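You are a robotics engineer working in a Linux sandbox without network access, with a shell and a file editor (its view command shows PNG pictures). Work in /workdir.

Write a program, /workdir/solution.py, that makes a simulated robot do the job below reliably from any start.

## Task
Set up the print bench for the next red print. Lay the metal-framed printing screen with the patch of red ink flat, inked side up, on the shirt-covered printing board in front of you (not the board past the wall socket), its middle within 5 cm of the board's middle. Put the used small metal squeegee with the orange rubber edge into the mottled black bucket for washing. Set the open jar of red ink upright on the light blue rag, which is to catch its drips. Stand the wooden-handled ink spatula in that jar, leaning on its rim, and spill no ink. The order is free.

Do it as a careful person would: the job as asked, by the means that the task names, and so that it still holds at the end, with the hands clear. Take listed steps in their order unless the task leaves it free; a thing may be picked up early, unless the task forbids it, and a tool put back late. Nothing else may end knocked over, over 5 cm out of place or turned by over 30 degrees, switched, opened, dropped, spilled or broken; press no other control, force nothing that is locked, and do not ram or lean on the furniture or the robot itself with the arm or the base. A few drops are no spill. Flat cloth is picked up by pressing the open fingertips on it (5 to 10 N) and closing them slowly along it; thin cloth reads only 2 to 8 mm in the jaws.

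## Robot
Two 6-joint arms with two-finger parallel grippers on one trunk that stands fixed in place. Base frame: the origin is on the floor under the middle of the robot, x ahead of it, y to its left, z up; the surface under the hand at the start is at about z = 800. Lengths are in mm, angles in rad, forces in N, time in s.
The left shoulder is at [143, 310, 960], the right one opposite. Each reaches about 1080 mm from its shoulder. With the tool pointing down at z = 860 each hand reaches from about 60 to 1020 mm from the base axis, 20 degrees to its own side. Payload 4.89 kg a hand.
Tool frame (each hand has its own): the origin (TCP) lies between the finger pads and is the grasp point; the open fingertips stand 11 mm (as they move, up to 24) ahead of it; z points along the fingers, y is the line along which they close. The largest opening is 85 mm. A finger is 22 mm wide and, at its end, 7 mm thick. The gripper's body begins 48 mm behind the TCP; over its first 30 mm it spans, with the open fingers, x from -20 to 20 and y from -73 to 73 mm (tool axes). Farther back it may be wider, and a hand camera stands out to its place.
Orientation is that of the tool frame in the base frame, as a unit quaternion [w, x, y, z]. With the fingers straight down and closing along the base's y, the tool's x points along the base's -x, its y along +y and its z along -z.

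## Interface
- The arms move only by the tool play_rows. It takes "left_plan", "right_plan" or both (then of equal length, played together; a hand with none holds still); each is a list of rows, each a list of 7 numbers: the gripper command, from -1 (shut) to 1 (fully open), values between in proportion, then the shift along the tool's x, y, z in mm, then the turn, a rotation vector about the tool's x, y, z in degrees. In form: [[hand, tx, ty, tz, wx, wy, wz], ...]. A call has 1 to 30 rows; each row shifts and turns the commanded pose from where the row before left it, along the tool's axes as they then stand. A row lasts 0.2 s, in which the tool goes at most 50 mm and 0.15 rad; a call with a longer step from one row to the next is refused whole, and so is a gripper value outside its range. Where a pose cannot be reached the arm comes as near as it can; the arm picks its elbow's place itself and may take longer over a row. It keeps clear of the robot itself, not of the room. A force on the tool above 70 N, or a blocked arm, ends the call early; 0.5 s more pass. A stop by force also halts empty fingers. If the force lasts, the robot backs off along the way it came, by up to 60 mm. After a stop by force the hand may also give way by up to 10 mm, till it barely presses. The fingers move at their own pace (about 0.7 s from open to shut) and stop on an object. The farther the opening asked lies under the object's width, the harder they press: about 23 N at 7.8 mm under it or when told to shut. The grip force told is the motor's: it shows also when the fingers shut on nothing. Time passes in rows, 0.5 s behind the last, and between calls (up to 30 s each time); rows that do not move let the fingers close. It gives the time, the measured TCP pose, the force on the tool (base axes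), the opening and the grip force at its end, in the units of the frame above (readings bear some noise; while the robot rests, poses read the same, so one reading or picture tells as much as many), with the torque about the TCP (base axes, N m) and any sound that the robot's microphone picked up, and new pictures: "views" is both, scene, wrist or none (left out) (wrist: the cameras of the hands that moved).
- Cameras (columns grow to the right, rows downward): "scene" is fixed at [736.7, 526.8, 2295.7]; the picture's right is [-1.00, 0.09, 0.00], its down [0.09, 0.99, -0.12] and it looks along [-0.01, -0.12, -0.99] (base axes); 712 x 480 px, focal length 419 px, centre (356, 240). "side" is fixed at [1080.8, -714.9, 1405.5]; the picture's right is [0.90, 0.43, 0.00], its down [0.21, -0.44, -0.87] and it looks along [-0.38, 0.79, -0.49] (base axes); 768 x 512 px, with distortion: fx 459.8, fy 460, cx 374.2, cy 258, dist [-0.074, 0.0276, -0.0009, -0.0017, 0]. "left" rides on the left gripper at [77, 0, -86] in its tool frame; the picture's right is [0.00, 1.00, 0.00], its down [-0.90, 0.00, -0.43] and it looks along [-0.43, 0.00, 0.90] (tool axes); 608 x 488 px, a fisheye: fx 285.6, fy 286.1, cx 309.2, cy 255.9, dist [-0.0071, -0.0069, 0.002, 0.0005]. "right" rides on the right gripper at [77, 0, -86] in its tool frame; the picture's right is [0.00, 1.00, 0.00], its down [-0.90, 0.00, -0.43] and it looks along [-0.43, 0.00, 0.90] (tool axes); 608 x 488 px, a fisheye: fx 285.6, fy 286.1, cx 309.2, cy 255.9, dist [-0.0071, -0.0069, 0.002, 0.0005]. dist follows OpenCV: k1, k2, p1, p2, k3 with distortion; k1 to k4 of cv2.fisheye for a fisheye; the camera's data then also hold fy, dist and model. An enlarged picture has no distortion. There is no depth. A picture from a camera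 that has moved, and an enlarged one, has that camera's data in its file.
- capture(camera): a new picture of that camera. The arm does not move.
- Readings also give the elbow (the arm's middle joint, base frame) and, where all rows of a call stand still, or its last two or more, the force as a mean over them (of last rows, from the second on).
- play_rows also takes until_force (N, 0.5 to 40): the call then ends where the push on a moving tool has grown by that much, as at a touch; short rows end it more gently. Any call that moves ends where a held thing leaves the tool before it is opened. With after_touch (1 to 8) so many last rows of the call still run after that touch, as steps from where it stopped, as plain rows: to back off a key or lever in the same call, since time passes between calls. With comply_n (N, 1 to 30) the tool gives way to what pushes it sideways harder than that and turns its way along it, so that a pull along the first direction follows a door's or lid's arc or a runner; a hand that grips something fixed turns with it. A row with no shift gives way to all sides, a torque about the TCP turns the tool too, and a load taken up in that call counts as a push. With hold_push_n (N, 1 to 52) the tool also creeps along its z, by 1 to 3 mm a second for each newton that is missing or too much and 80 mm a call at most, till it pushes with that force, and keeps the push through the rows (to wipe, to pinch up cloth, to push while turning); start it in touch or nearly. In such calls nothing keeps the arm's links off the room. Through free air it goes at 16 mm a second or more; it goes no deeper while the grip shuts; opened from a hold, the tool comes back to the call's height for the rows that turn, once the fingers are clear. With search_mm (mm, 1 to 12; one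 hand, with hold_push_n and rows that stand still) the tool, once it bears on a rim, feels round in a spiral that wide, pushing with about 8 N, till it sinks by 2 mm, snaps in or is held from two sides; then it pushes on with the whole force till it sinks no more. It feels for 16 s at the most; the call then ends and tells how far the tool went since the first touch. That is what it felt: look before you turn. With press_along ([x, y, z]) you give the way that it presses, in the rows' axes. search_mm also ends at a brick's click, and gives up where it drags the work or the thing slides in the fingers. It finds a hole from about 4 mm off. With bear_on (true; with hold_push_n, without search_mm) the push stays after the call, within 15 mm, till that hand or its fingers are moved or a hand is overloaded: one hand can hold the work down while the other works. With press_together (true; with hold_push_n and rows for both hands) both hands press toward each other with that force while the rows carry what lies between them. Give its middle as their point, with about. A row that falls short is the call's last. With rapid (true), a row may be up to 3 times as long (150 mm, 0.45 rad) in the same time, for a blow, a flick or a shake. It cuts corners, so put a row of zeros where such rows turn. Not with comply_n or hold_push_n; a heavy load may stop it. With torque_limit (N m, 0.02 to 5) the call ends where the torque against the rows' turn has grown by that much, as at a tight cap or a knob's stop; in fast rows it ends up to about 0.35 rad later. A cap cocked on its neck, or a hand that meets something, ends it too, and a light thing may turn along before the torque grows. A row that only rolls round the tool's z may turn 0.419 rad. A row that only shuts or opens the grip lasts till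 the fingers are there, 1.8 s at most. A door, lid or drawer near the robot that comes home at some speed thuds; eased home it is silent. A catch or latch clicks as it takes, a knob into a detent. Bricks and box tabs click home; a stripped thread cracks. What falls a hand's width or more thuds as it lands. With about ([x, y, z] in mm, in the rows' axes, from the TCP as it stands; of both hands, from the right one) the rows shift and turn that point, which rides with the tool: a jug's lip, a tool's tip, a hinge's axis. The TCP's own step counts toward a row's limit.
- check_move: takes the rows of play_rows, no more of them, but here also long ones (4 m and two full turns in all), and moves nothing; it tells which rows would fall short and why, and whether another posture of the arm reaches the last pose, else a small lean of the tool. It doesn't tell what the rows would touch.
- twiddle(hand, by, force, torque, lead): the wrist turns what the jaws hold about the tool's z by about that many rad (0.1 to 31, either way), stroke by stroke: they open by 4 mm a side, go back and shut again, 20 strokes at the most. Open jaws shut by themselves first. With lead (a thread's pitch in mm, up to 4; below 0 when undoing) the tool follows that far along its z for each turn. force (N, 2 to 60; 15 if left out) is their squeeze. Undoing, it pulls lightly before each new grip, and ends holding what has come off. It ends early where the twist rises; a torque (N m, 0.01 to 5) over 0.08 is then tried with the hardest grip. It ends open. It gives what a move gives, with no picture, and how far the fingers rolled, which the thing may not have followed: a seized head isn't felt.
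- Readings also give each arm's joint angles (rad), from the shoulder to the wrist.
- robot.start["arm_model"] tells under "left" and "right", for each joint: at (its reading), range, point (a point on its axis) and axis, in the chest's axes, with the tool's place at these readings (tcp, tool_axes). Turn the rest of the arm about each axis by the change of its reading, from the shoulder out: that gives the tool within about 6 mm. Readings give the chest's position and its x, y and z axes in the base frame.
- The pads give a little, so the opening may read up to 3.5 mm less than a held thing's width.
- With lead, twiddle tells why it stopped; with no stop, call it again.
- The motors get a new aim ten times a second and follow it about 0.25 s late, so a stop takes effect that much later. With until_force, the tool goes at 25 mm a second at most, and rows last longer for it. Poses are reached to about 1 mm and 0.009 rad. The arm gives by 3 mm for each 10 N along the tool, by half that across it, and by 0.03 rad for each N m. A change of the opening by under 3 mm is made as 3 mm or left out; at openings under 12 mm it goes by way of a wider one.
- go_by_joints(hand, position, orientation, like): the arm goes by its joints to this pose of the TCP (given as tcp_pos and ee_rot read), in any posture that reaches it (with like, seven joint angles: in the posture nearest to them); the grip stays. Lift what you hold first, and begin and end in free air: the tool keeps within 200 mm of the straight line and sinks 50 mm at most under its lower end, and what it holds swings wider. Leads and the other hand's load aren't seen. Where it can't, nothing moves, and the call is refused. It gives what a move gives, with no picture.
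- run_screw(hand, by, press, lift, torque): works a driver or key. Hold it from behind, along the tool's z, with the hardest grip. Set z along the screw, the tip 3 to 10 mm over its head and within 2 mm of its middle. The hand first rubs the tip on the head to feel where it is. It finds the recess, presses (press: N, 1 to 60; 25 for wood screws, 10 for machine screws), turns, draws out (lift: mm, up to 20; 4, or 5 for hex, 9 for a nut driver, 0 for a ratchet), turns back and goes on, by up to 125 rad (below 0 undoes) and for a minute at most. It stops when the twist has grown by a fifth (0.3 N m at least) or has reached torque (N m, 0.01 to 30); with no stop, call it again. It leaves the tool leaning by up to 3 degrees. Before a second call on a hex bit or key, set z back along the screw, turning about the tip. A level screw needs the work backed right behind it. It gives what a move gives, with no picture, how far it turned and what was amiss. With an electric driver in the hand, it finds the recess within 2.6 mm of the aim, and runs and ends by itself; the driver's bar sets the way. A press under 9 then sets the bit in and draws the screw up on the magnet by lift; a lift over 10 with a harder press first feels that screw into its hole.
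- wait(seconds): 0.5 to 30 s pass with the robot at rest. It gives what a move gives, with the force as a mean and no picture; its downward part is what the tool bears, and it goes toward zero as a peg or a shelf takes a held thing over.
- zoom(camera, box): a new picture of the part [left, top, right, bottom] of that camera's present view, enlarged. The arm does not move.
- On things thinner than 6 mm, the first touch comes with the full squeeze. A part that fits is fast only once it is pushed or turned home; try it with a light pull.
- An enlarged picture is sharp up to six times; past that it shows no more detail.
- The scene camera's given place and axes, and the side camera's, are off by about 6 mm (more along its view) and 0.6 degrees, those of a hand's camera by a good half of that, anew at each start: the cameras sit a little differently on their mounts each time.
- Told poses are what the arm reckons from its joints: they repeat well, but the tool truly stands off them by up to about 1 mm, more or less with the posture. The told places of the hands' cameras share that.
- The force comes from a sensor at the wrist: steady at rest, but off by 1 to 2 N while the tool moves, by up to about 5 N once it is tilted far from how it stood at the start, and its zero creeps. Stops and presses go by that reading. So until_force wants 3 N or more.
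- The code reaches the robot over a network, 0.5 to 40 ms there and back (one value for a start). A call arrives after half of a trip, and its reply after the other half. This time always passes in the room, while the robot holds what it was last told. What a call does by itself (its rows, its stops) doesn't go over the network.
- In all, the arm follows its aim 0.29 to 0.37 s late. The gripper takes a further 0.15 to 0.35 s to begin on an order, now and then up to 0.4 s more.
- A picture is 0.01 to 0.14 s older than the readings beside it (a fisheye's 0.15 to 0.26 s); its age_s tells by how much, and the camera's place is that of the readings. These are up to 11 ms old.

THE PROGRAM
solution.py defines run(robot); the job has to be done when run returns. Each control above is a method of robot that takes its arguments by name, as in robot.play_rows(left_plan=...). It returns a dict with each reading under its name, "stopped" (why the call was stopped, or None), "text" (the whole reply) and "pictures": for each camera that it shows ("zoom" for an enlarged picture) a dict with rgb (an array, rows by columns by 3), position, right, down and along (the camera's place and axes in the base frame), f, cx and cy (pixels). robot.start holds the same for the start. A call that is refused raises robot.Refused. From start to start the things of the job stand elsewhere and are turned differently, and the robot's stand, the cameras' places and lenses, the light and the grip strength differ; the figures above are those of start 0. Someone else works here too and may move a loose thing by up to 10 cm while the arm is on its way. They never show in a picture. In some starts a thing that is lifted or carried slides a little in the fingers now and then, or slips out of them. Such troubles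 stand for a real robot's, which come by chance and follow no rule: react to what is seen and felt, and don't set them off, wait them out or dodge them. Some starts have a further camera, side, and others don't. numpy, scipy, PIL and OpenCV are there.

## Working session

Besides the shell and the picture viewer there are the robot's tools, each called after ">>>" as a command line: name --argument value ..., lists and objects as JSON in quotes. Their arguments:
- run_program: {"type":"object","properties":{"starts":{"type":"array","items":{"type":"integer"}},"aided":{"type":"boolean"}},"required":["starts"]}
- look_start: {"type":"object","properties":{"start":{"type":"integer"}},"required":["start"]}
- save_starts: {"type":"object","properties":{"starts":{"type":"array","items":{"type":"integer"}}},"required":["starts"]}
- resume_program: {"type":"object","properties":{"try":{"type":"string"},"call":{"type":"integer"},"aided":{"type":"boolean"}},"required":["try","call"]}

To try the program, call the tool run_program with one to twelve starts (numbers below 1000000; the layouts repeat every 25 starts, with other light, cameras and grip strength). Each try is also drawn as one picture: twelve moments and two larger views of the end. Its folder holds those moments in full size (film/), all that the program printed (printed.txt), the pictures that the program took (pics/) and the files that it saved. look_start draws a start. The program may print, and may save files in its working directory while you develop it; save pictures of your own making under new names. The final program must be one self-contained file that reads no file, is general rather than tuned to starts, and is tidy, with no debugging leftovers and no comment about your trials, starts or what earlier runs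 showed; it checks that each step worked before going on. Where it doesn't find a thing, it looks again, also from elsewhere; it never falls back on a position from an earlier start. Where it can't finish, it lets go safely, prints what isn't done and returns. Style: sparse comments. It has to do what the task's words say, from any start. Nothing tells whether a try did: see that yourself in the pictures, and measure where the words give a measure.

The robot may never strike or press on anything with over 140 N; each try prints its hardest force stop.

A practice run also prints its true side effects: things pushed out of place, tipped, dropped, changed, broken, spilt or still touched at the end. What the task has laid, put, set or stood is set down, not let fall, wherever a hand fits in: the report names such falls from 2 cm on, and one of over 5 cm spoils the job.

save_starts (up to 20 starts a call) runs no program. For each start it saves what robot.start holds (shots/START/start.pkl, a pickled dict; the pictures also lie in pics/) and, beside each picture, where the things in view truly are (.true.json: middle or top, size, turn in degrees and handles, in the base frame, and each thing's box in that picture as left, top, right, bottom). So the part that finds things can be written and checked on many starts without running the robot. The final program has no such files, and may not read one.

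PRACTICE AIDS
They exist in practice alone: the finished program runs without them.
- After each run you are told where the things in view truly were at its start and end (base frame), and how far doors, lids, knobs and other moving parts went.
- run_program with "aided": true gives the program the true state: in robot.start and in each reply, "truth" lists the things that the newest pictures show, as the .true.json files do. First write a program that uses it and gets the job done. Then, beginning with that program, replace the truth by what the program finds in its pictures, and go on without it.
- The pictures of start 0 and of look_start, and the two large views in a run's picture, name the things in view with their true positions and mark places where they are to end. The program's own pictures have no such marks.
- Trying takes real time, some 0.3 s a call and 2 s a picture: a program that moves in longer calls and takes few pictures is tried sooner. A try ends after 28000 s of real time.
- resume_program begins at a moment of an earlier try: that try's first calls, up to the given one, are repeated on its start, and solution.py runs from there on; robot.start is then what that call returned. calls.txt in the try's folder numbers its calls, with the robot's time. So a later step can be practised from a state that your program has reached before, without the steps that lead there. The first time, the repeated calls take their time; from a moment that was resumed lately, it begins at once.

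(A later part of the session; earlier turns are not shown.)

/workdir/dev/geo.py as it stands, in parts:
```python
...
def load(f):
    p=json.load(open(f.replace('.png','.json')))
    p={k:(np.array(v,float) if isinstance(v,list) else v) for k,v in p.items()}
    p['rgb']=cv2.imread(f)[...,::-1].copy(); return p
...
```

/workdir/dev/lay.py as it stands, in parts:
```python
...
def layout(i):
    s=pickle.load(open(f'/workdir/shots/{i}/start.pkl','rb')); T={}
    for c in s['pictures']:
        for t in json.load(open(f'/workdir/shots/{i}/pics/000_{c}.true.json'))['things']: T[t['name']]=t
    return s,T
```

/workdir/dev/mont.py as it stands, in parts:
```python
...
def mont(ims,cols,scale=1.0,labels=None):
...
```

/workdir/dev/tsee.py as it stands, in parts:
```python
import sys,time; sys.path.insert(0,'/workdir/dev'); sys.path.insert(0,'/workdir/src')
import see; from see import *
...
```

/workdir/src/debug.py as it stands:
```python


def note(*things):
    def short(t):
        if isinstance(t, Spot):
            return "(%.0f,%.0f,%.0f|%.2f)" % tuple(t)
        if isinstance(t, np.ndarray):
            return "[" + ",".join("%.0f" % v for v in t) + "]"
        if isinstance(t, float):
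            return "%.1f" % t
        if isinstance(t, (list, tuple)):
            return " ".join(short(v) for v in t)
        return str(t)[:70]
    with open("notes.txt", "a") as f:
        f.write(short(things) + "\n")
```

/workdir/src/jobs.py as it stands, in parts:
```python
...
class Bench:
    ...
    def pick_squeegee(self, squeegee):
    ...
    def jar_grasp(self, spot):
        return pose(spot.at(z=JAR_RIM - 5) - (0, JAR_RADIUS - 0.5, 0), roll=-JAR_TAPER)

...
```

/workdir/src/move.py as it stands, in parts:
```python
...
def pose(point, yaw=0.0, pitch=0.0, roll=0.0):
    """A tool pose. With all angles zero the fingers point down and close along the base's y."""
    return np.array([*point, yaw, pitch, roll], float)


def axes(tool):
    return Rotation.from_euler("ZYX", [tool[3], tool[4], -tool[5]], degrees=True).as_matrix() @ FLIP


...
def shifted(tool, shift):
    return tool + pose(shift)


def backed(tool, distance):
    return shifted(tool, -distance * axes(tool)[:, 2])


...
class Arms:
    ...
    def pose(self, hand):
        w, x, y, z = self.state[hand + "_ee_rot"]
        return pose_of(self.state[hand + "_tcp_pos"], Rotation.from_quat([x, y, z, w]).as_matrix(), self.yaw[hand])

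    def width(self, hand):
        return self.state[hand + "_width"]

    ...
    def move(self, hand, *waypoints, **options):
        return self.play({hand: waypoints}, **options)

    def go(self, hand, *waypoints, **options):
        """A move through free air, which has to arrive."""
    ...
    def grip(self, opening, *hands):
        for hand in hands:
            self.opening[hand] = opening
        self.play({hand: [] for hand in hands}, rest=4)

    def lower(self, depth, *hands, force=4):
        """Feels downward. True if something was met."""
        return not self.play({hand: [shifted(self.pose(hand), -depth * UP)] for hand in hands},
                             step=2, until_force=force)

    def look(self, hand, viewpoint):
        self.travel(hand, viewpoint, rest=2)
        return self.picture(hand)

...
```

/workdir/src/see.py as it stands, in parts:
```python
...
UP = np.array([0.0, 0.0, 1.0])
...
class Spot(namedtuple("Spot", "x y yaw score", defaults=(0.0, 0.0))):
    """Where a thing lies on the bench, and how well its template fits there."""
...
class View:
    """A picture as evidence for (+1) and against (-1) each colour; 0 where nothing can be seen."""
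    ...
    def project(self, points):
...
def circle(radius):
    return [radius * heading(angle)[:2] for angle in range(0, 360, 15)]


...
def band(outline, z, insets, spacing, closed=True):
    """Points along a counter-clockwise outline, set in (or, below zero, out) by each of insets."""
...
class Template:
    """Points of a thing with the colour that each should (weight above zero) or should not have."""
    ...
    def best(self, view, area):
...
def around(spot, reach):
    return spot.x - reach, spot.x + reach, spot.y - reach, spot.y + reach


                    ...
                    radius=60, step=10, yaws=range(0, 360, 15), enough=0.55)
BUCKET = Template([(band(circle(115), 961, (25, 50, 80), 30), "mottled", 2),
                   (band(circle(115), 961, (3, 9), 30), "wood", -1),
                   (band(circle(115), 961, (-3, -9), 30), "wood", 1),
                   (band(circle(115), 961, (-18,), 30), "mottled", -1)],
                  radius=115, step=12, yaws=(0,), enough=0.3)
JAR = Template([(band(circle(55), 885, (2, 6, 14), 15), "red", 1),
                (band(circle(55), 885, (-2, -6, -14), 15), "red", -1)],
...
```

View /tmp/a.png

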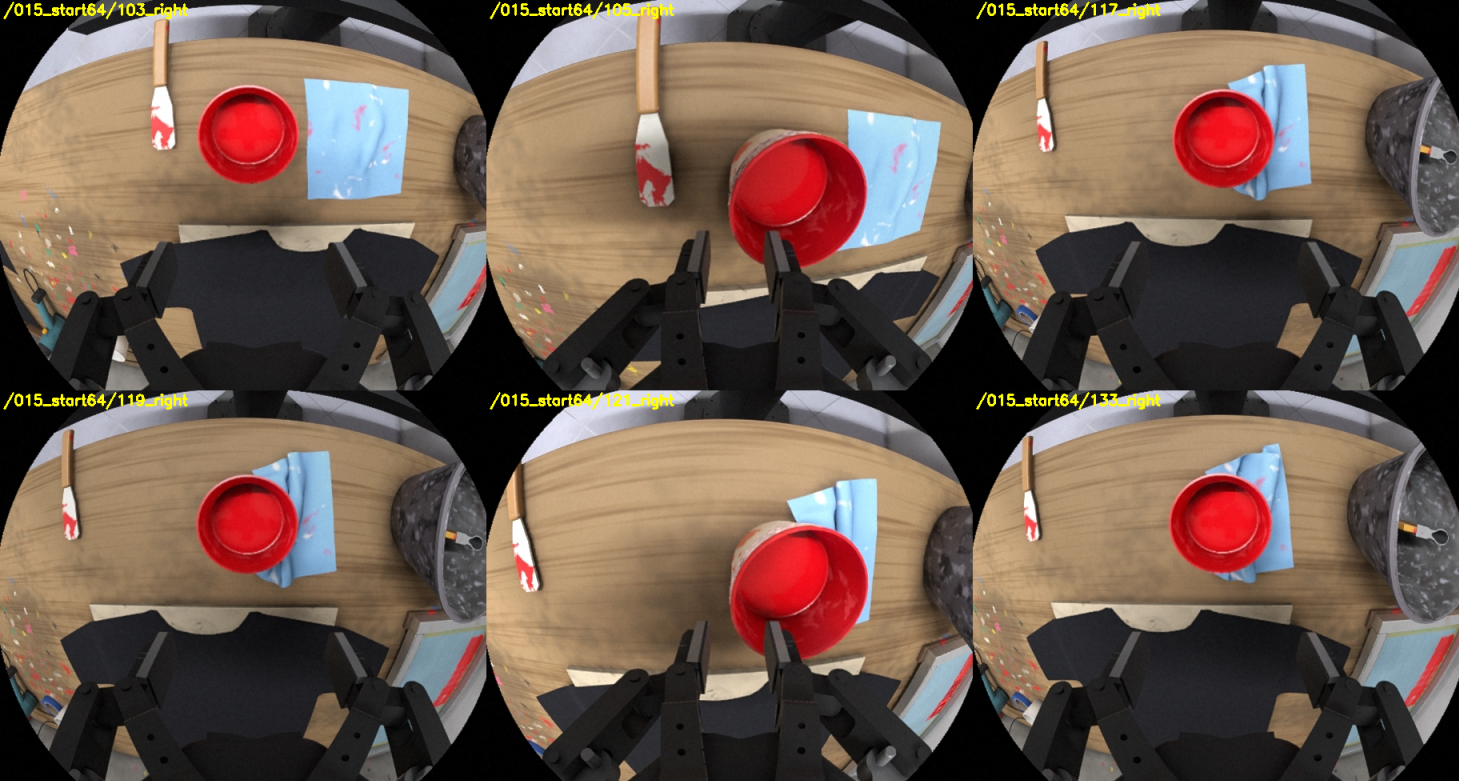

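```bash
cd /workdir && cp solution.py /tmp/keep_solution.py && sed -n 104,117p runs/015_start64/calls.txt; cat > dev/x1.py <<'E'


def run(robot):
    arms = Arms(robot)
    b = Bench(robot); b.arms = arms
    def show(tag):
        r = robot.capture(camera="right")
        t = [t for t in r["truth"] if t["name"] == "red ink jar"] if isinstance(r["truth"], list) else r["truth"]
        s = arms.state
        print(tag, arms.pose("right")[:3].round(), s["right_width"], s["right_grasp_force"], s["right_wrist_force"], s["right_wrist_torque"], {k: v for k, v in t[0].items() if k not in ("name", "box", "size")} if t else None)
    grasp = b.jar_grasp(Spot(392, -221))
    arms.opening["right"] = 32.0
    arms.go("right", backed(grasp, 40), step=15)
    arms.move("right", grasp, step=8, until_force=5)
    arms.grip(0, "right"); show("grip")
    arms.move("right", shifted(grasp, 20 * UP), step=6, rest=2); show("lift")
    for k in range(1, 7):
        arms.move("right", shifted(grasp, (25 * (k % 2), 0, 20)), step=18, rest=2); show(k)
E
cat src/see.py src/move.py src/jobs.py src/debug.py dev/x1.py > solution.py
```

```text
104 178.4 s play_rows
105 180.3 s play_rows
106 181.9 s play_rows
107 183.9 s play_rows
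108 183.9 s capture
109 187.3 s play_rows
110 190.1 s play_rows
111 190.1 s capture
112 193.4 s play_rows
113 195.6 s play_rows
114 197.6 s play_rows
115 199.2 s play_rows
116 203.2 s play_rows
117 204.3 s play_rows
```

>>> resume_program --try "015_start64" --call 105 --aided true

```text
start 64: the program ran to its end; ended at 199 s after 18 calls; force stops 0; side effects: wiping rag was pushed out of place; picture: runs/016_start64/film.png
truly, at the start (base frame, mm): inking screen middle [881.0, 530.0, 827.0], turned -90.0 degrees; left platen top [878.0, -110.0, 812.0], turned -90.0 degrees; small squeegee middle [439.0, 718.0, 810.0], turned 175.0 degrees; small bucket middle [367.0, 287.0, 880.0], turned -176.0 degrees; red ink jar middle [388.0, -223.0, 843.0], turned 83.0 degrees; wiping rag middle [400.0, -39.0, 802.0], its own corners [[295.0, 48.0, 800.0], [310.0, -143.0, 800.0], [501.0, -124.0, 800.0], [485.0, 65.0, 800.0]], 96% lying open; ink spatula middle [313.0, -350.0, 808.0], turned 0.0 degrees; red jar top [388.0, -223.0, 804.0], turned 83.0 degrees
truly, at the end (base frame, mm): inking screen middle [881.0, 530.0, 827.0], turned -90.0 degrees; left platen top [878.0, -110.0, 812.0], turned -90.0 degrees; small squeegee middle [384.0, 282.0, 859.0], turned -19.0 degrees; small bucket middle [376.0, 283.0, 880.0], turned -175.0 degrees; red ink jar middle [399.0, -124.0, 843.0], turned 76.0 degrees; wiping rag middle [403.0, 45.0, 806.0], its own corners [[292.0, 84.0, 800.0], [337.0, -30.0, 800.0], [493.0, -27.0, 800.0], [482.0, 118.0, 800.0]], 60% lying open; ink spatula middle [313.0, -350.0, 808.0], turned 0.0 degrees; red jar top [399.0, -124.0, 804.0], turned 76.0 degrees
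grip [ 392. -274.  880.] 0.0 31.1 [0.2, -0.8, 0.0] [0.1, 0.03, 0.0] {'centre': [399.0, -124.0, 843.0], 'yaw': 76.0, 'tilt': 0, 'foot_top_z': [800.0, 885.0]}
lift [ 392. -275.  899.] 0.0 31.4 [-0.3, -0.3, -0.8] [0.04, -0.04, 0.03] {'centre': [399.0, -124.0, 843.0], 'yaw': 76.0, 'tilt': 0, 'foot_top_z': [800.0, 885.0]}
1 [ 416. -275.  900.] 0.0 31.5 [-0.2, -0.5, 0.0] [0.03, -0.03, 0.0] {'centre': [399.0, -124.0, 843.0], 'yaw': 76.0, 'tilt': 0, 'foot_top_z': [800.0, 885.0]}
2 [ 392. -274.  900.] 0.0 31.3 [1.1, -0.6, 1.0] [0.04, 0.15, 0.03] {'centre': [399.0, -124.0, 843.0], 'yaw': 76.0, 'tilt': 0, 'foot_top_z': [800.0, 885.0]}
3 [ 417. -275.  900.] 0.0 31.9 [0.4, 0.1, 0.1] [-0.06, 0.08, 0.02] {'centre': [399.0, -124.0, 843.0], 'yaw': 76.0, 'tilt': 0, 'foot_top_z': [800.0, 885.0]}
4 [ 392. -274.  901.] 0.0 30.6 [-0.3, -0.4, -0.1] [0.02, -0.05, -0.01] {'centre': [399.0, -124.0, 843.0], 'yaw': 76.0, 'tilt': 0, 'foot_top_z': [800.0, 885.0]}
5 [ 417. -274.  900.] 0.0 30.9 [-0.1, -0.1, -0.5] [0.0, -0.01, -0.01] {'centre': [399.0, -124.0, 843.0], 'yaw': 76.0, 'tilt': 0, 'foot_top_z': [800.0, 885.0]}
6 [ 392. -275.  900.] 0.0 31.3 [0.3, -0.1, 0.8] [-0.03, 0.05, 0.0] {'centre': [399.0, -124.0, 843.0], 'yaw': 76.0, 'tilt': 0, 'foot_top_z': [800.0, 885.0]}
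```

```bash
cd /workdir && grep capture runs/015_start64/calls.txt | tr '\n' ';'; echo; ls runs/015_start64/pics | grep png | tr '\n' ' '; echo; grep capture runs/015_start51/calls.txt | tr '\n' ';'; echo; ls runs/015_start51/pics | grep png | tr '\n' ' '
```

```text
3 4.5 s capture;5 8.8 s capture;7 12.2 s capture;15 24.8 s capture;17 30.7 s capture;26 44.6 s capture;35 55.9 s capture;42 72.7 s capture;44 76.8 s capture;46 78.9 s capture;55 91.0 s capture;64 102.5 s capture;70 120.0 s capture;77 135.5 s capture;79 139.1 s capture;82 143.7 s capture;84 146.8 s capture;94 162.8 s capture;96 164.1 s capture;98 167.2 s capture;108 183.9 s capture;111 190.1 s capture;123 213.7 s capture;135 243.6 s capture;138 251.5 s capture;140 256.4 s capture;142 259.8 s capture;147 270.6 s capture;154 287.5 s capture;
000_left.png 000_right.png 000_scene.png 000_side.png 003_scene.png 005_left.png 008_left.png 018_left.png 021_left.png 032_left.png 043_left.png 053_left.png 055_left.png 058_left.png 069_left.png 080_left.png 088_left.png 097_left.png 099_right.png 103_right.png 105_right.png 117_right.png 119_right.png 121_right.png 133_right.png 137_left.png 150_left.png 165_left.png 168_right.png 171_right.png 173_right.png 179_right.png 187_right.png 
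3 5.2 s capture;5 8.8 s capture;7 12.2 s capture;9 17.1 s capture;18 29.8 s capture;25 45.4 s capture;27 49.5 s capture;29 51.7 s capture;38 65.0 s capture;45 82.2 s capture;47 86.3 s capture;49 90.1 s capture;51 94.9 s capture;60 110.3 s capture;67 127.9 s capture;69 132.0 s capture;78 146.6 s capture;87 159.1 s capture;96 171.1 s capture;102 186.4 s capture;109 201.9 s capture;111 206.3 s capture;114 211.2 s capture;116 214.1 s capture;125 228.7 s capture;127 232.2 s capture;129 235.2 s capture;137 249.4 s capture;139 252.9 s capture;141 255.8 s capture;151 277.4 s capture;154 284.8 s capture;167 309.4 s capture;179 340.1 s capture;182 348.0 s capture;184 352.3 s capture;186 355.6 s capture;191 366.0 s capture;198 382.9 s capture;
000_left.png 000_right.png 000_scene.png 000_side.png 004_scene.png 006_left.png 009_left.png 011_left.png 022_left.png 032_left.png 034_left.png 037_left.png 048_left.png 058_left.png 060_left.png 063_scene.png 065_left.png 076_left.png 086_left.png 088_left.png 099_left.png 109_left.png 120_left.png 127_left.png 135_left.png 138_right.png 141_right.png 143_right.png 153_right.png 156_right.png 158_right.png 167_right.png 169_right.png 171_right.png 183_right.png 186_left.png 201_left.png 215_left.png 218_right.png 220_right.png 222_right.png 228_right.png 236_right.png 
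```

>>> resume_program --try "015_start64" --call 84 --aided true

```text
start 64: the program ran to its end; ended at 163 s after 18 calls; force stops 0; side effects: red jar is still touched; picture: runs/017_start64/film.png
truly, at the start (base frame, mm): inking screen middle [881.0, 530.0, 827.0], turned -90.0 degrees; left platen top [878.0, -110.0, 812.0], turned -90.0 degrees; small squeegee middle [439.0, 718.0, 810.0], turned 175.0 degrees; small bucket middle [367.0, 287.0, 880.0], turned -176.0 degrees; red ink jar middle [388.0, -223.0, 843.0], turned 83.0 degrees; wiping rag middle [400.0, -39.0, 802.0], its own corners [[295.0, 48.0, 800.0], [310.0, -143.0, 800.0], [501.0, -124.0, 800.0], [485.0, 65.0, 800.0]], 96% lying open; ink spatula middle [313.0, -350.0, 808.0], turned 0.0 degrees; red jar top [388.0, -223.0, 804.0], turned 83.0 degrees
truly, at the end (base frame, mm): inking screen middle [881.0, 530.0, 827.0], turned -90.0 degrees; left platen top [878.0, -110.0, 812.0], turned -90.0 degrees; small squeegee middle [384.0, 282.0, 859.0], turned -19.0 degrees; small bucket middle [376.0, 283.0, 880.0], turned -175.0 degrees; red ink jar middle [396.0, -220.0, 843.0], turned 75.0 degrees; wiping rag middle [400.0, -39.0, 802.0], its own corners [[295.0, 48.0, 800.0], [310.0, -143.0, 800.0], [501.0, -124.0, 800.0], [485.0, 65.0, 800.0]], 96% lying open; ink spatula middle [313.0, -350.0, 808.0], turned 0.0 degrees; red jar top [396.0, -220.0, 804.0], turned 75.0 degrees
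grip [ 392. -274.  880.] 3.1 34.4 [0.5, 0.3, -0.2] [-0.12, 0.02, 0.02] {'centre': [394.0, -222.0, 843.0], 'yaw': 75.0, 'tilt': 0, 'foot_top_z': [800.0, 885.0]}
lift [ 392. -275.  900.] 2.8 34.6 [0.2, -0.6, 1.2] [0.0, -0.05, 0.01] {'centre': [394.0, -221.0, 843.0], 'yaw': 75.0, 'tilt': 0, 'foot_top_z': [800.0, 885.0]}
1 [ 416. -274.  900.] 2.8 34.7 [-1.4, -0.2, 3.7] [0.02, 0.0, 0.03] {'centre': [418.0, -220.0, 843.0], 'yaw': 75.0, 'tilt': 0, 'foot_top_z': [800.0, 886.0]}
2 [ 393. -274.  900.] 2.8 34.5 [2.0, -0.3, 2.3] [-0.01, -0.03, 0.01] {'centre': [395.0, -220.0, 843.0], 'yaw': 75.0, 'tilt': 1, 'foot_top_z': [800.0, 886.0]}
3 [ 416. -275.  900.] 2.8 34.3 [-1.4, -0.7, 3.6] [-0.11, -0.1, 0.02] {'centre': [417.0, -221.0, 843.0], 'yaw': 75.0, 'tilt': 1, 'foot_top_z': [800.0, 887.0]}
4 [ 392. -274.  900.] 2.8 34.5 [1.5, -0.8, 4.0] [0.03, -0.12, 0.02] {'centre': [395.0, -220.0, 843.0], 'yaw': 75.0, 'tilt': 0, 'foot_top_z': [800.0, 886.0]}
5 [ 416. -275.  900.] 2.8 34.4 [-2.4, -0.2, 7.4] [-0.06, 0.1, 0.0] {'centre': [417.0, -220.0, 843.0], 'yaw': 75.0, 'tilt': 1, 'foot_top_z': [800.0, 887.0]}
6 [ 394. -274.  900.] 2.8 34.3 [1.4, 0.0, 3.3] [-0.03, -0.03, -0.01] {'centre': [396.0, -220.0, 843.0], 'yaw': 75.0, 'tilt': 0, 'foot_top_z': [800.0, 885.0]}
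```

```bash
cd /workdir && cat > dev/x2.py <<'E'


def run(robot):
    b = Bench(robot); arms = b.arms
    arms.yaw["left"] = 90
    def show(tag):
        r = robot.capture(camera="left")
        t = [t for t in r["truth"] if t["name"] == "small squeegee"]
        s = arms.state; p = arms.pose("left")
        print(tag, round(s["time"], 1), p.round().astype(int).tolist(), s["left_width"], s["left_grasp_force"], t and ((axes(p).T @ (t[0]["centre"] - p[:3])).round().tolist(), t[0]["yaw"], t[0].get("tilt"), t[0].get("foot_top_z")), s["stopped"] and s["stopped"][18:50])
    b.corner = Spot(352, 1000)
    print(b.pick_squeegee(Spot(374, 908, 0))); show("lifted")
    y = arms.pose("left")[1]
    arms.move("left", pose((352 + 60, y, 915), 90, roll=35), pose((352 + 140, y - 20, 945), 90), step=30); show("upright")
    arms.lower(50, "left", force=3); show("down")
    arms.grip(26, "left"); show("open")
    here = arms.pose("left"); here[2] = 868
    arms.move("left", here, step=10, until_force=5); arms.grip(0, "left"); show("deep")
    for k in range(10):
        arms.move("left", shifted(here, (0, -100 * (k % 2), 40)), step=25); show(k)
E
cat src/see.py src/move.py src/jobs.py src/debug.py dev/x2.py > solution.py; grep -n corner runs/015_start51/notes.txt | head -2
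```

```text
5:corner (349,1000,0|0.98)
10:corner (350,999,0|0.78)
```

>>> resume_program --try "015_start51" --call 18 --aided true

```text
start 51: the program ran to its end; ended at 66 s after 34 calls; force stops 0; side effects: small squeegee is still touched; picture: runs/018_start51/film.png
truly, at the start (base frame, mm): inking screen middle [981.0, 730.0, 827.0], turned -90.0 degrees; left platen top [978.0, 90.0, 812.0], turned -90.0 degrees; small squeegee middle [488.0, 897.0, 810.0], turned 1.0 degrees; small bucket middle [488.0, 487.0, 880.0], turned 67.0 degrees; red ink jar middle [531.0, -256.0, 843.0], turned -164.0 degrees; wiping rag middle [500.0, 161.0, 802.0], its own corners [[395.0, 248.0, 800.0], [410.0, 57.0, 800.0], [601.0, 76.0, 800.0], [585.0, 265.0, 800.0]], 96% lying open; ink spatula middle [413.0, -150.0, 808.0], turned 0.0 degrees; red jar top [531.0, -256.0, 804.0], turned -164.0 degrees
truly, at the end (base frame, mm): inking screen middle [981.0, 730.0, 827.0], turned -90.0 degrees; left platen top [978.0, 90.0, 812.0], turned -90.0 degrees; small squeegee middle [492.0, 771.0, 855.0], turned -177.0 degrees; small bucket middle [488.0, 487.0, 880.0], turned 67.0 degrees; red ink jar middle [531.0, -256.0, 843.0], turned -164.0 degrees; wiping rag middle [500.0, 161.0, 802.0], its own corners [[395.0, 248.0, 800.0], [410.0, 57.0, 800.0], [601.0, 76.0, 800.0], [585.0, 265.0, 800.0]], 96% lying open; ink spatula middle [413.0, -150.0, 808.0], turned 0.0 degrees; red jar top [531.0, -256.0, 804.0], turned -164.0 degrees
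True
lifted 38.5 [328, 910, 876, 90, 0, 58] 15.9 37.7 ([8.0, -0.0, 52.0], -4.0, 32, [808.0, 889.0]) None
upright 41.0 [491, 890, 946, 90, 0, 0] 15.9 38.1 ([6.0, -0.0, 59.0], 51.0, 90, [832.0, 943.0]) None
down 45.1 [492, 890, 914, 90, 0, 0] 15.9 37.6 ([6.0, -0.0, 58.0], 102.0, 90, [800.0, 911.0]) (left hand): the force on the to
open 47.0 [492, 890, 914, 90, 0, 0] 26.4 0.0 ([5.0, -0.0, 58.0], -15.0, 90, [800.0, 910.0]) None
deep 51.4 [492, 890, 868, 90, 0, 0] 15.9 37.7 ([5.0, -0.0, 13.0], -151.0, 90, [800.0, 910.0]) None
0 52.4 [492, 891, 907, 90, 0, 0] 15.9 38.0 ([6.0, 0.0, 13.0], -159.0, 90, [839.0, 949.0]) None
1 54.0 [491, 790, 908, 90, 0, 0] 15.9 38.4 ([5.0, 0.0, 13.0], 87.0, 90, [840.0, 950.0]) None
2 55.6 [492, 891, 908, 90, 0, 0] 15.9 37.0 ([21.0, 0.0, 53.0], 173.0, 90, [800.0, 910.0]) None
3 57.2 [492, 790, 908, 90, 0, 0] 15.9 37.5 ([21.0, 0.0, 53.0], 168.0, 90, [800.0, 910.0]) None
4 58.8 [492, 890, 908, 90, 0, 0] 15.9 38.2 ([21.0, -0.0, 53.0], -115.0, 90, [800.0, 910.0]) None
5 60.2 [492, 791, 908, 90, 0, 0] 15.9 37.9 ([21.0, -0.0, 53.0], 180.0, 90, [800.0, 910.0]) None
6 61.6 [492, 890, 908, 90, 0, 0] 15.9 37.7 ([21.0, 0.0, 53.0], -91.0, 90, [800.0, 911.0]) None
7 63.0 [492, 792, 908, 90, 0, 0] 15.9 38.3 ([21.0, -0.0, 53.0], -170.0, 90, [800.0, 910.0]) None
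8 64.5 [493, 889, 908, 90, 0, 0] 15.9 37.4 ([21.0, -0.0, 53.0], -94.0, 90, [800.0, 911.0]) None
9 65.9 [492, 792, 908, 90, 0, 0] 15.9 37.8 ([22.0, -0.0, 53.0], -177.0, 90, [800.0, 910.0]) None
```

```bash
cd /workdir && python - <<'E'
s=open('dev/x2.py').read()
s=s.replace('(0, -100 * (k % 2), 40)), step=25); show(k)','(0, -100 * (k % 2), 120)), step=25); show(k)\n        if arms.width("left") < 5: break').replace('range(10)','range(14)')
open('dev/x2.py','w').write(s)
E
cat src/see.py src/move.py src/jobs.py src/debug.py dev/x2.py > solution.py
```

```text
(no output)
```

>>> resume_program --try "015_start51" --call 18 --aided true

```text
start 51: the program ran to its end; ended at 74 s after 40 calls; force stops 0; side effects: none; picture: runs/019_start51/film.png
truly, at the start (base frame, mm): inking screen middle [981.0, 730.0, 827.0], turned -90.0 degrees; left platen top [978.0, 90.0, 812.0], turned -90.0 degrees; small squeegee middle [488.0, 897.0, 810.0], turned 1.0 degrees; small bucket middle [488.0, 487.0, 880.0], turned 67.0 degrees; red ink jar middle [531.0, -256.0, 843.0], turned -164.0 degrees; wiping rag middle [500.0, 161.0, 802.0], its own corners [[395.0, 248.0, 800.0], [410.0, 57.0, 800.0], [601.0, 76.0, 800.0], [585.0, 265.0, 800.0]], 96% lying open; ink spatula middle [413.0, -150.0, 808.0], turned 0.0 degrees; red jar top [531.0, -256.0, 804.0], turned -164.0 degrees
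truly, at the end (base frame, mm): inking screen middle [981.0, 730.0, 827.0], turned -90.0 degrees; left platen top [978.0, 90.0, 812.0], turned -90.0 degrees; small squeegee middle [493.0, 686.0, 870.0], turned 88.0 degrees; small bucket middle [488.0, 487.0, 880.0], turned 67.0 degrees; red ink jar middle [531.0, -256.0, 843.0], turned -164.0 degrees; wiping rag middle [500.0, 161.0, 802.0], its own corners [[395.0, 248.0, 800.0], [410.0, 57.0, 800.0], [601.0, 76.0, 800.0], [585.0, 265.0, 800.0]], 96% lying open; ink spatula middle [413.0, -150.0, 808.0], turned 0.0 degrees; red jar top [531.0, -256.0, 804.0], turned -164.0 degrees
True
lifted 40.1 [327, 910, 877, 90, 0, 58] 15.9 37.7 ([9.0, -1.0, 55.0], -4.0, 31, [809.0, 889.0]) None
upright 42.5 [492, 891, 945, 90, 0, 0] 15.9 38.1 ([10.0, -0.0, 54.0], -85.0, 90, [833.0, 949.0]) None
down 46.9 [492, 891, 912, 90, 0, 0] 15.9 37.8 ([9.0, 0.0, 55.0], -83.0, 90, [799.0, 915.0]) (left hand): the force on the to
open 48.7 [492, 891, 912, 90, 0, 0] 26.4 0.0 ([11.0, -1.0, 57.0], -15.0, 90, [800.0, 910.0]) None
deep 53.0 [492, 891, 868, 90, 0, 0] 15.9 37.9 ([11.0, -0.0, 13.0], -3.0, 90, [800.0, 910.0]) None
0 54.6 [492, 891, 987, 90, 0, 0] 15.9 38.0 ([11.0, 0.0, 13.0], -10.0, 90, [919.0, 1029.0]) None
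1 56.3 [493, 791, 989, 90, 0, 0] 15.9 38.4 ([11.0, -0.0, 14.0], 9.0, 90, [920.0, 1030.0]) None
2 57.9 [492, 892, 987, 90, 0, 0] 15.9 38.5 ([11.0, -0.0, 13.0], -39.0, 90, [919.0, 1029.0]) None
3 59.6 [492, 790, 988, 90, 0, 0] 15.9 37.7 ([11.0, 0.0, 13.0], -39.0, 90, [920.0, 1030.0]) None
4 61.2 [492, 892, 987, 90, 0, 0] 15.9 37.6 ([11.0, 0.0, 13.0], -42.0, 90, [919.0, 1029.0]) None
5 62.9 [492, 791, 988, 90, 0, 0] 15.9 38.0 ([11.0, 0.0, 13.0], -55.0, 90, [920.0, 1030.0]) None
6 64.5 [492, 891, 988, 90, 0, 0] 15.9 37.7 ([11.0, 0.0, 14.0], -38.0, 90, [919.0, 1030.0]) None
7 65.9 [492, 792, 988, 90, 0, 0] 15.9 38.3 ([11.0, 0.0, 13.0], -53.0, 90, [920.0, 1030.0]) None
8 67.3 [492, 892, 987, 90, 0, 0] 15.9 37.5 ([12.0, 0.0, 13.0], -49.0, 90, [919.0, 1029.0]) None
9 68.9 [492, 791, 988, 90, 0, 0] 15.9 38.0 ([11.0, 0.0, 14.0], -69.0, 90, [920.0, 1031.0]) None
10 70.7 [492, 891, 989, 90, 0, 0] 15.9 38.2 ([11.0, 0.0, 14.0], 52.0, 90, [920.0, 1030.0]) None
11 72.4 [492, 791, 988, 90, 0, 0] 15.9 37.4 ([11.0, 0.0, 13.0], 49.0, 90, [919.0, 1030.0]) None
12 74.0 [492, 891, 988, 90, 0, 0] 0.0 28.8 ([205.0, -0.0, 119.0], 88.0, 87, [808.0, 932.0]) left hand): the held thing left
```

```bash
cd /workdir && cat > dev/x3.py <<'E'


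def run(robot):
    b = Bench(robot); arms = b.arms
    arms.yaw["left"] = 90
    b.corner = Spot(352, 1000)
    print(b.pick_squeegee(Spot(374, 908, 0)))
    y = arms.pose("left")[1]
    ok = arms.move("left", pose((352 + 60, y, 915), 90, roll=35), pose((352 + 140, y - 20, 945), 90), pose((490, 700, 945), 90), pose((490, 660, 1090), 90), pose((488, 487, 1100), 90), step=48)
    for k in range(40):
        if not ok: break
        ok = arms.move("left", pose((488, 487 + 10 * (k % 2), 1100), 90), step=2)
    print(k, arms.pose("left").round(), arms.state["text"][:600])
    arms.opening["left"] = 85
    arms.look("left", pose((558, 487, 1190)))
E
cat src/see.py src/move.py src/jobs.py src/debug.py dev/x3.py > solution.py
```

```text
(no output)
```

>>> resume_program --try "015_start51" --call 18 --aided true

```text
start 51: the program ran to its end; ended at 47 s after 7 calls; force stops 1, the hardest at 70 N; side effects: none; picture: runs/020_start51/film.png
truly, at the start (base frame, mm): inking screen middle [981.0, 730.0, 827.0], turned -90.0 degrees; left platen top [978.0, 90.0, 812.0], turned -90.0 degrees; small squeegee middle [488.0, 897.0, 810.0], turned 1.0 degrees; small bucket middle [488.0, 487.0, 880.0], turned 67.0 degrees; red ink jar middle [531.0, -256.0, 843.0], turned -164.0 degrees; wiping rag middle [500.0, 161.0, 802.0], its own corners [[395.0, 248.0, 800.0], [410.0, 57.0, 800.0], [601.0, 76.0, 800.0], [585.0, 265.0, 800.0]], 96% lying open; ink spatula middle [413.0, -150.0, 808.0], turned 0.0 degrees; red jar top [531.0, -256.0, 804.0], turned -164.0 degrees
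truly, at the end (base frame, mm): inking screen middle [981.0, 730.0, 827.0], turned -90.0 degrees; left platen top [978.0, 90.0, 812.0], turned -90.0 degrees; small squeegee middle [462.0, 820.0, 810.0], turned 33.0 degrees; small bucket middle [488.0, 487.0, 880.0], turned 67.0 degrees; red ink jar middle [531.0, -256.0, 843.0], turned -164.0 degrees; wiping rag middle [500.0, 161.0, 802.0], its own corners [[395.0, 248.0, 800.0], [410.0, 57.0, 800.0], [601.0, 76.0, 800.0], [585.0, 265.0, 800.0]], 96% lying open; ink spatula middle [413.0, -150.0, 808.0], turned 0.0 degrees; red jar top [531.0, -256.0, 804.0], turned -164.0 degrees
True
0 [455. 900. 932.  90.   0.  17.] time: 42.3
left_tcp_pos: [455.0, 900.1, 931.5]
left_ee_rot: [-0.102, 0.7, -0.699, 0.104]
left_wrist_force: [0.4, -0.9, 0.9]
left_wrist_torque: [0.14, 0.09, 0.01]
left_width: 15.9
left_grasp_force: 0.1
left_joint angles: [-1.21, 0.323, 0.0, 1.815, 2.239, 1.295, 0.375]
left_elbow: [114.0, 544.0, 1363.1]
right_tcp_pos: [429.4, -430.0, 1220.2]
right_ee_rot: [0.0, -0.001, 1.0, 0.0]
right_wrist_force: [-0.5, 0.2, -0.6]
right_wrist_torque: [-0.01, -0.07, -0.01]
right_width: 85.3
right_grasp_force: 0.2
right_joint angles: [-0.396, -0.323, 0.0, 1.639, 1.316, 1.571, -0.398]
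right_elbow: [-62.0, -362.0,
```

```bash
cd /workdir && sed -i 's/pose((352 + 60, y, 915), 90, roll=35), pose((352 + 140, y - 20, 945), 90), pose((490, 700, 945), 90)/pose((352 + 70, y, 932), 90, roll=37), pose((352 + 140, y - 40, 968), 90), pose((490, 700, 968), 90)/; s/\[:600\]/[-250:]/' dev/x3.py && cat src/see.py src/move.py src/jobs.py src/debug.py dev/x3.py > solution.py
```

```text
(no output)
```

>>> resume_program --try "015_start51" --call 18 --aided true

```text
start 51: the program ran to its end; ended at 117 s after 47 calls; force stops 0; side effects: small squeegee was dropped, not set down; small squeegee was let fall 19 cm into its place; picture: runs/021_start51/film.png
truly, at the start (base frame, mm): inking screen middle [981.0, 730.0, 827.0], turned -90.0 degrees; left platen top [978.0, 90.0, 812.0], turned -90.0 degrees; small squeegee middle [488.0, 897.0, 810.0], turned 1.0 degrees; small bucket middle [488.0, 487.0, 880.0], turned 67.0 degrees; red ink jar middle [531.0, -256.0, 843.0], turned -164.0 degrees; wiping rag middle [500.0, 161.0, 802.0], its own corners [[395.0, 248.0, 800.0], [410.0, 57.0, 800.0], [601.0, 76.0, 800.0], [585.0, 265.0, 800.0]], 96% lying open; ink spatula middle [413.0, -150.0, 808.0], turned 0.0 degrees; red jar top [531.0, -256.0, 804.0], turned -164.0 degrees
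truly, at the end (base frame, mm): inking screen middle [981.0, 730.0, 827.0], turned -90.0 degrees; left platen top [978.0, 90.0, 812.0], turned -90.0 degrees; small squeegee middle [488.0, 488.0, 814.0], turned -23.0 degrees; small bucket middle [486.0, 490.0, 880.0], turned 66.0 degrees; red ink jar middle [531.0, -256.0, 843.0], turned -164.0 degrees; wiping rag middle [500.0, 161.0, 802.0], its own corners [[395.0, 248.0, 800.0], [410.0, 57.0, 800.0], [601.0, 76.0, 800.0], [585.0, 265.0, 800.0]], 96% lying open; ink spatula middle [413.0, -150.0, 808.0], turned 0.0 degrees; red jar top [531.0, -256.0, 804.0], turned -164.0 degrees
True
39 [ 488.  497. 1100.   90.   -0.   -0.] 23, 0.0, 1.637, 1.316, 1.571, -0.398]
right_elbow: [-60.9, -362.1, 1363.0]
left joints allow a turn about the tool's z of: [4.014, -1.92]
chest position: [0.1, -0.1, 960.0]
chest axes: [[1.0, 0.0001, -0.0001], [-0.0001, 1.0, 0.0], [0.0001, 0.0, 1.0]]
```

```bash
cd /workdir && cat > /tmp/t3.py <<'E'
import sys,glob; sys.path.insert(0,'dev'); sys.path.insert(0,'src')
from see import *; from geo import load; from lay import layout; from data import shot; from mont import mont
print({i:layout(i)[1]['small bucket'].get('size') for i in (0,1,7,14,26,32)})
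ims=[]
for f,c in [('015_start51/pics/009_left',(488,487)),('015_start51/pics/127_left',(488,487)),('015_start64/pics/088_left',(376,283)),('015_start64/pics/008_left',(367,287))]:
    p=load('runs/'+f+'.png'); V=View(p); b=BUCKET.best(V,around(Spot(*c),60)); im=np.ascontiguousarray(p['rgb'][...,::-1]); im=cv2.resize(im,None,fx=2,fy=2)
    for cc,col in ((c,(0,255,0)),(b[:2],(0,0,255))):
        P=np.array([[cc[0]+115*np.cos(a),cc[1]+115*np.sin(a),961] for a in np.linspace(0,6.28,40)])
        for u,v in zip(*V.project(P)): cv2.circle(im,(int(2*u+.5),int(2*v+.5)),2,col,-1)
    ims.append(im[:640,280:960])
cv2.imwrite('/tmp/a.png',mont(ims,2,0.9))
E
python /tmp/t3.py
```

```text
{0: [232.0, 226.0, 161.0], 1: [232.0, 226.0, 161.0], 7: [232.0, 226.0, 161.0], 14: [232.0, 226.0, 161.0], 26: [232.0, 226.0, 161.0], 32: [232.0, 226.0, 161.0]}
```

View /tmp/a.png

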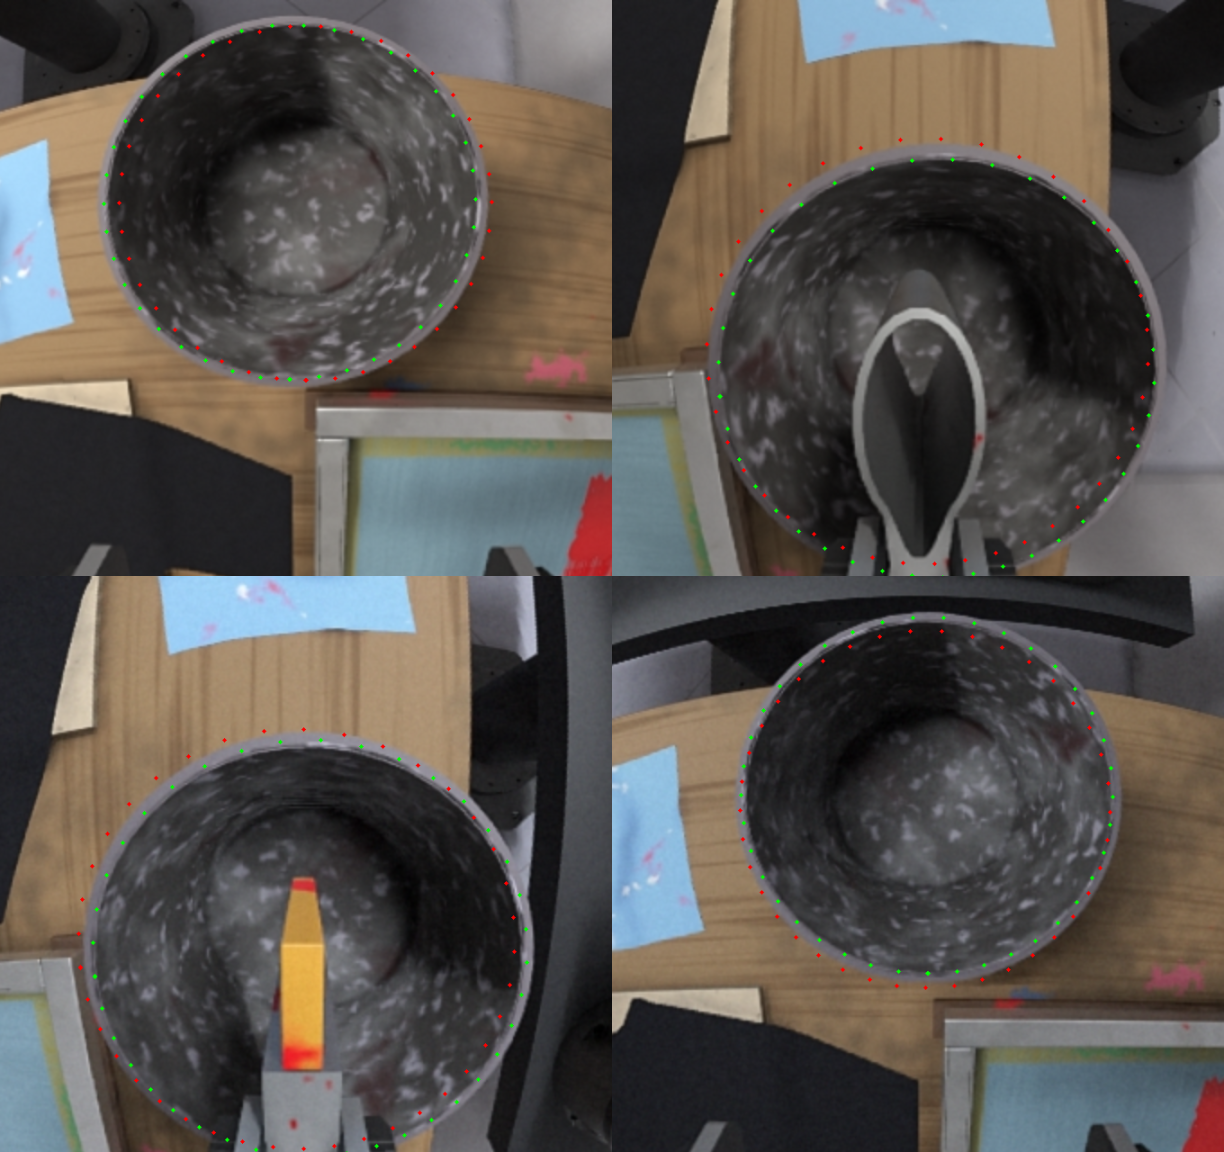

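```bash
cd /workdir && python - <<'E'
import sys; sys.path.insert(0,'/workdir/dev'); from sub import *
cut('see','BUCKET = Template','JAR = Template','''BUCKET = Template([(band(circle(121), 961, (30, 55, 85), 30), "mottled", 2),
                   (band(circle(121), 961, (2, 7), 30), "wood", -1),
                   (band(circle(121), 961, (-2, -7), 30), "wood", 1),
                   (band(circle(121), 961, (-16,), 30), "mottled", -1)],
                  radius=121, step=12, yaws=(0,), enough=0.3)
''')
E
python dev/tsee.py wrist BUCKET; python dev/tsee.py scene BUCKET; cat > /tmp/t4.py <<'E'
import sys,glob; sys.path.insert(0,'dev'); sys.path.insert(0,'src')
from see import *; from geo import load
for f,c in [('015_start51/pics/009_left',(488,487)),('015_start51/pics/127_left',(488,487)),('015_start64/pics/088_left',(376,283)),('015_start64/pics/008_left',(367,287)),('014_start32/pics/044_left',(500,470)),('014_start40/pics/069_left',(388,297))]:
    b=BUCKET.best(View(load('runs/'+f+'.png')),around(Spot(*c),150)); print(round(b.x-c[0]),round(b.y-c[1]),round(b.score,2))
E
python /tmp/t4.py
```

```text
BUCKET mean [ 1.61 -1.19  0.    0.71] sd [2.7  3.03 0.   0.04] max [6.5 6.8 0. ] score [0.63 0.66 0.68 0.68] t 0.1 BAD []
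BUCKET mean [ 1.81 -3.83  0.    0.66] sd [8.11 9.17 0.   0.06] max [15.5 19.1  0. ] score [0.56 0.6  0.62 0.63] t 0.1 BAD []
2 3 0.73
2 -3 0.57
0 -1 0.47
2 1 0.66
-2 -2 0.63
-2 4 0.42
```

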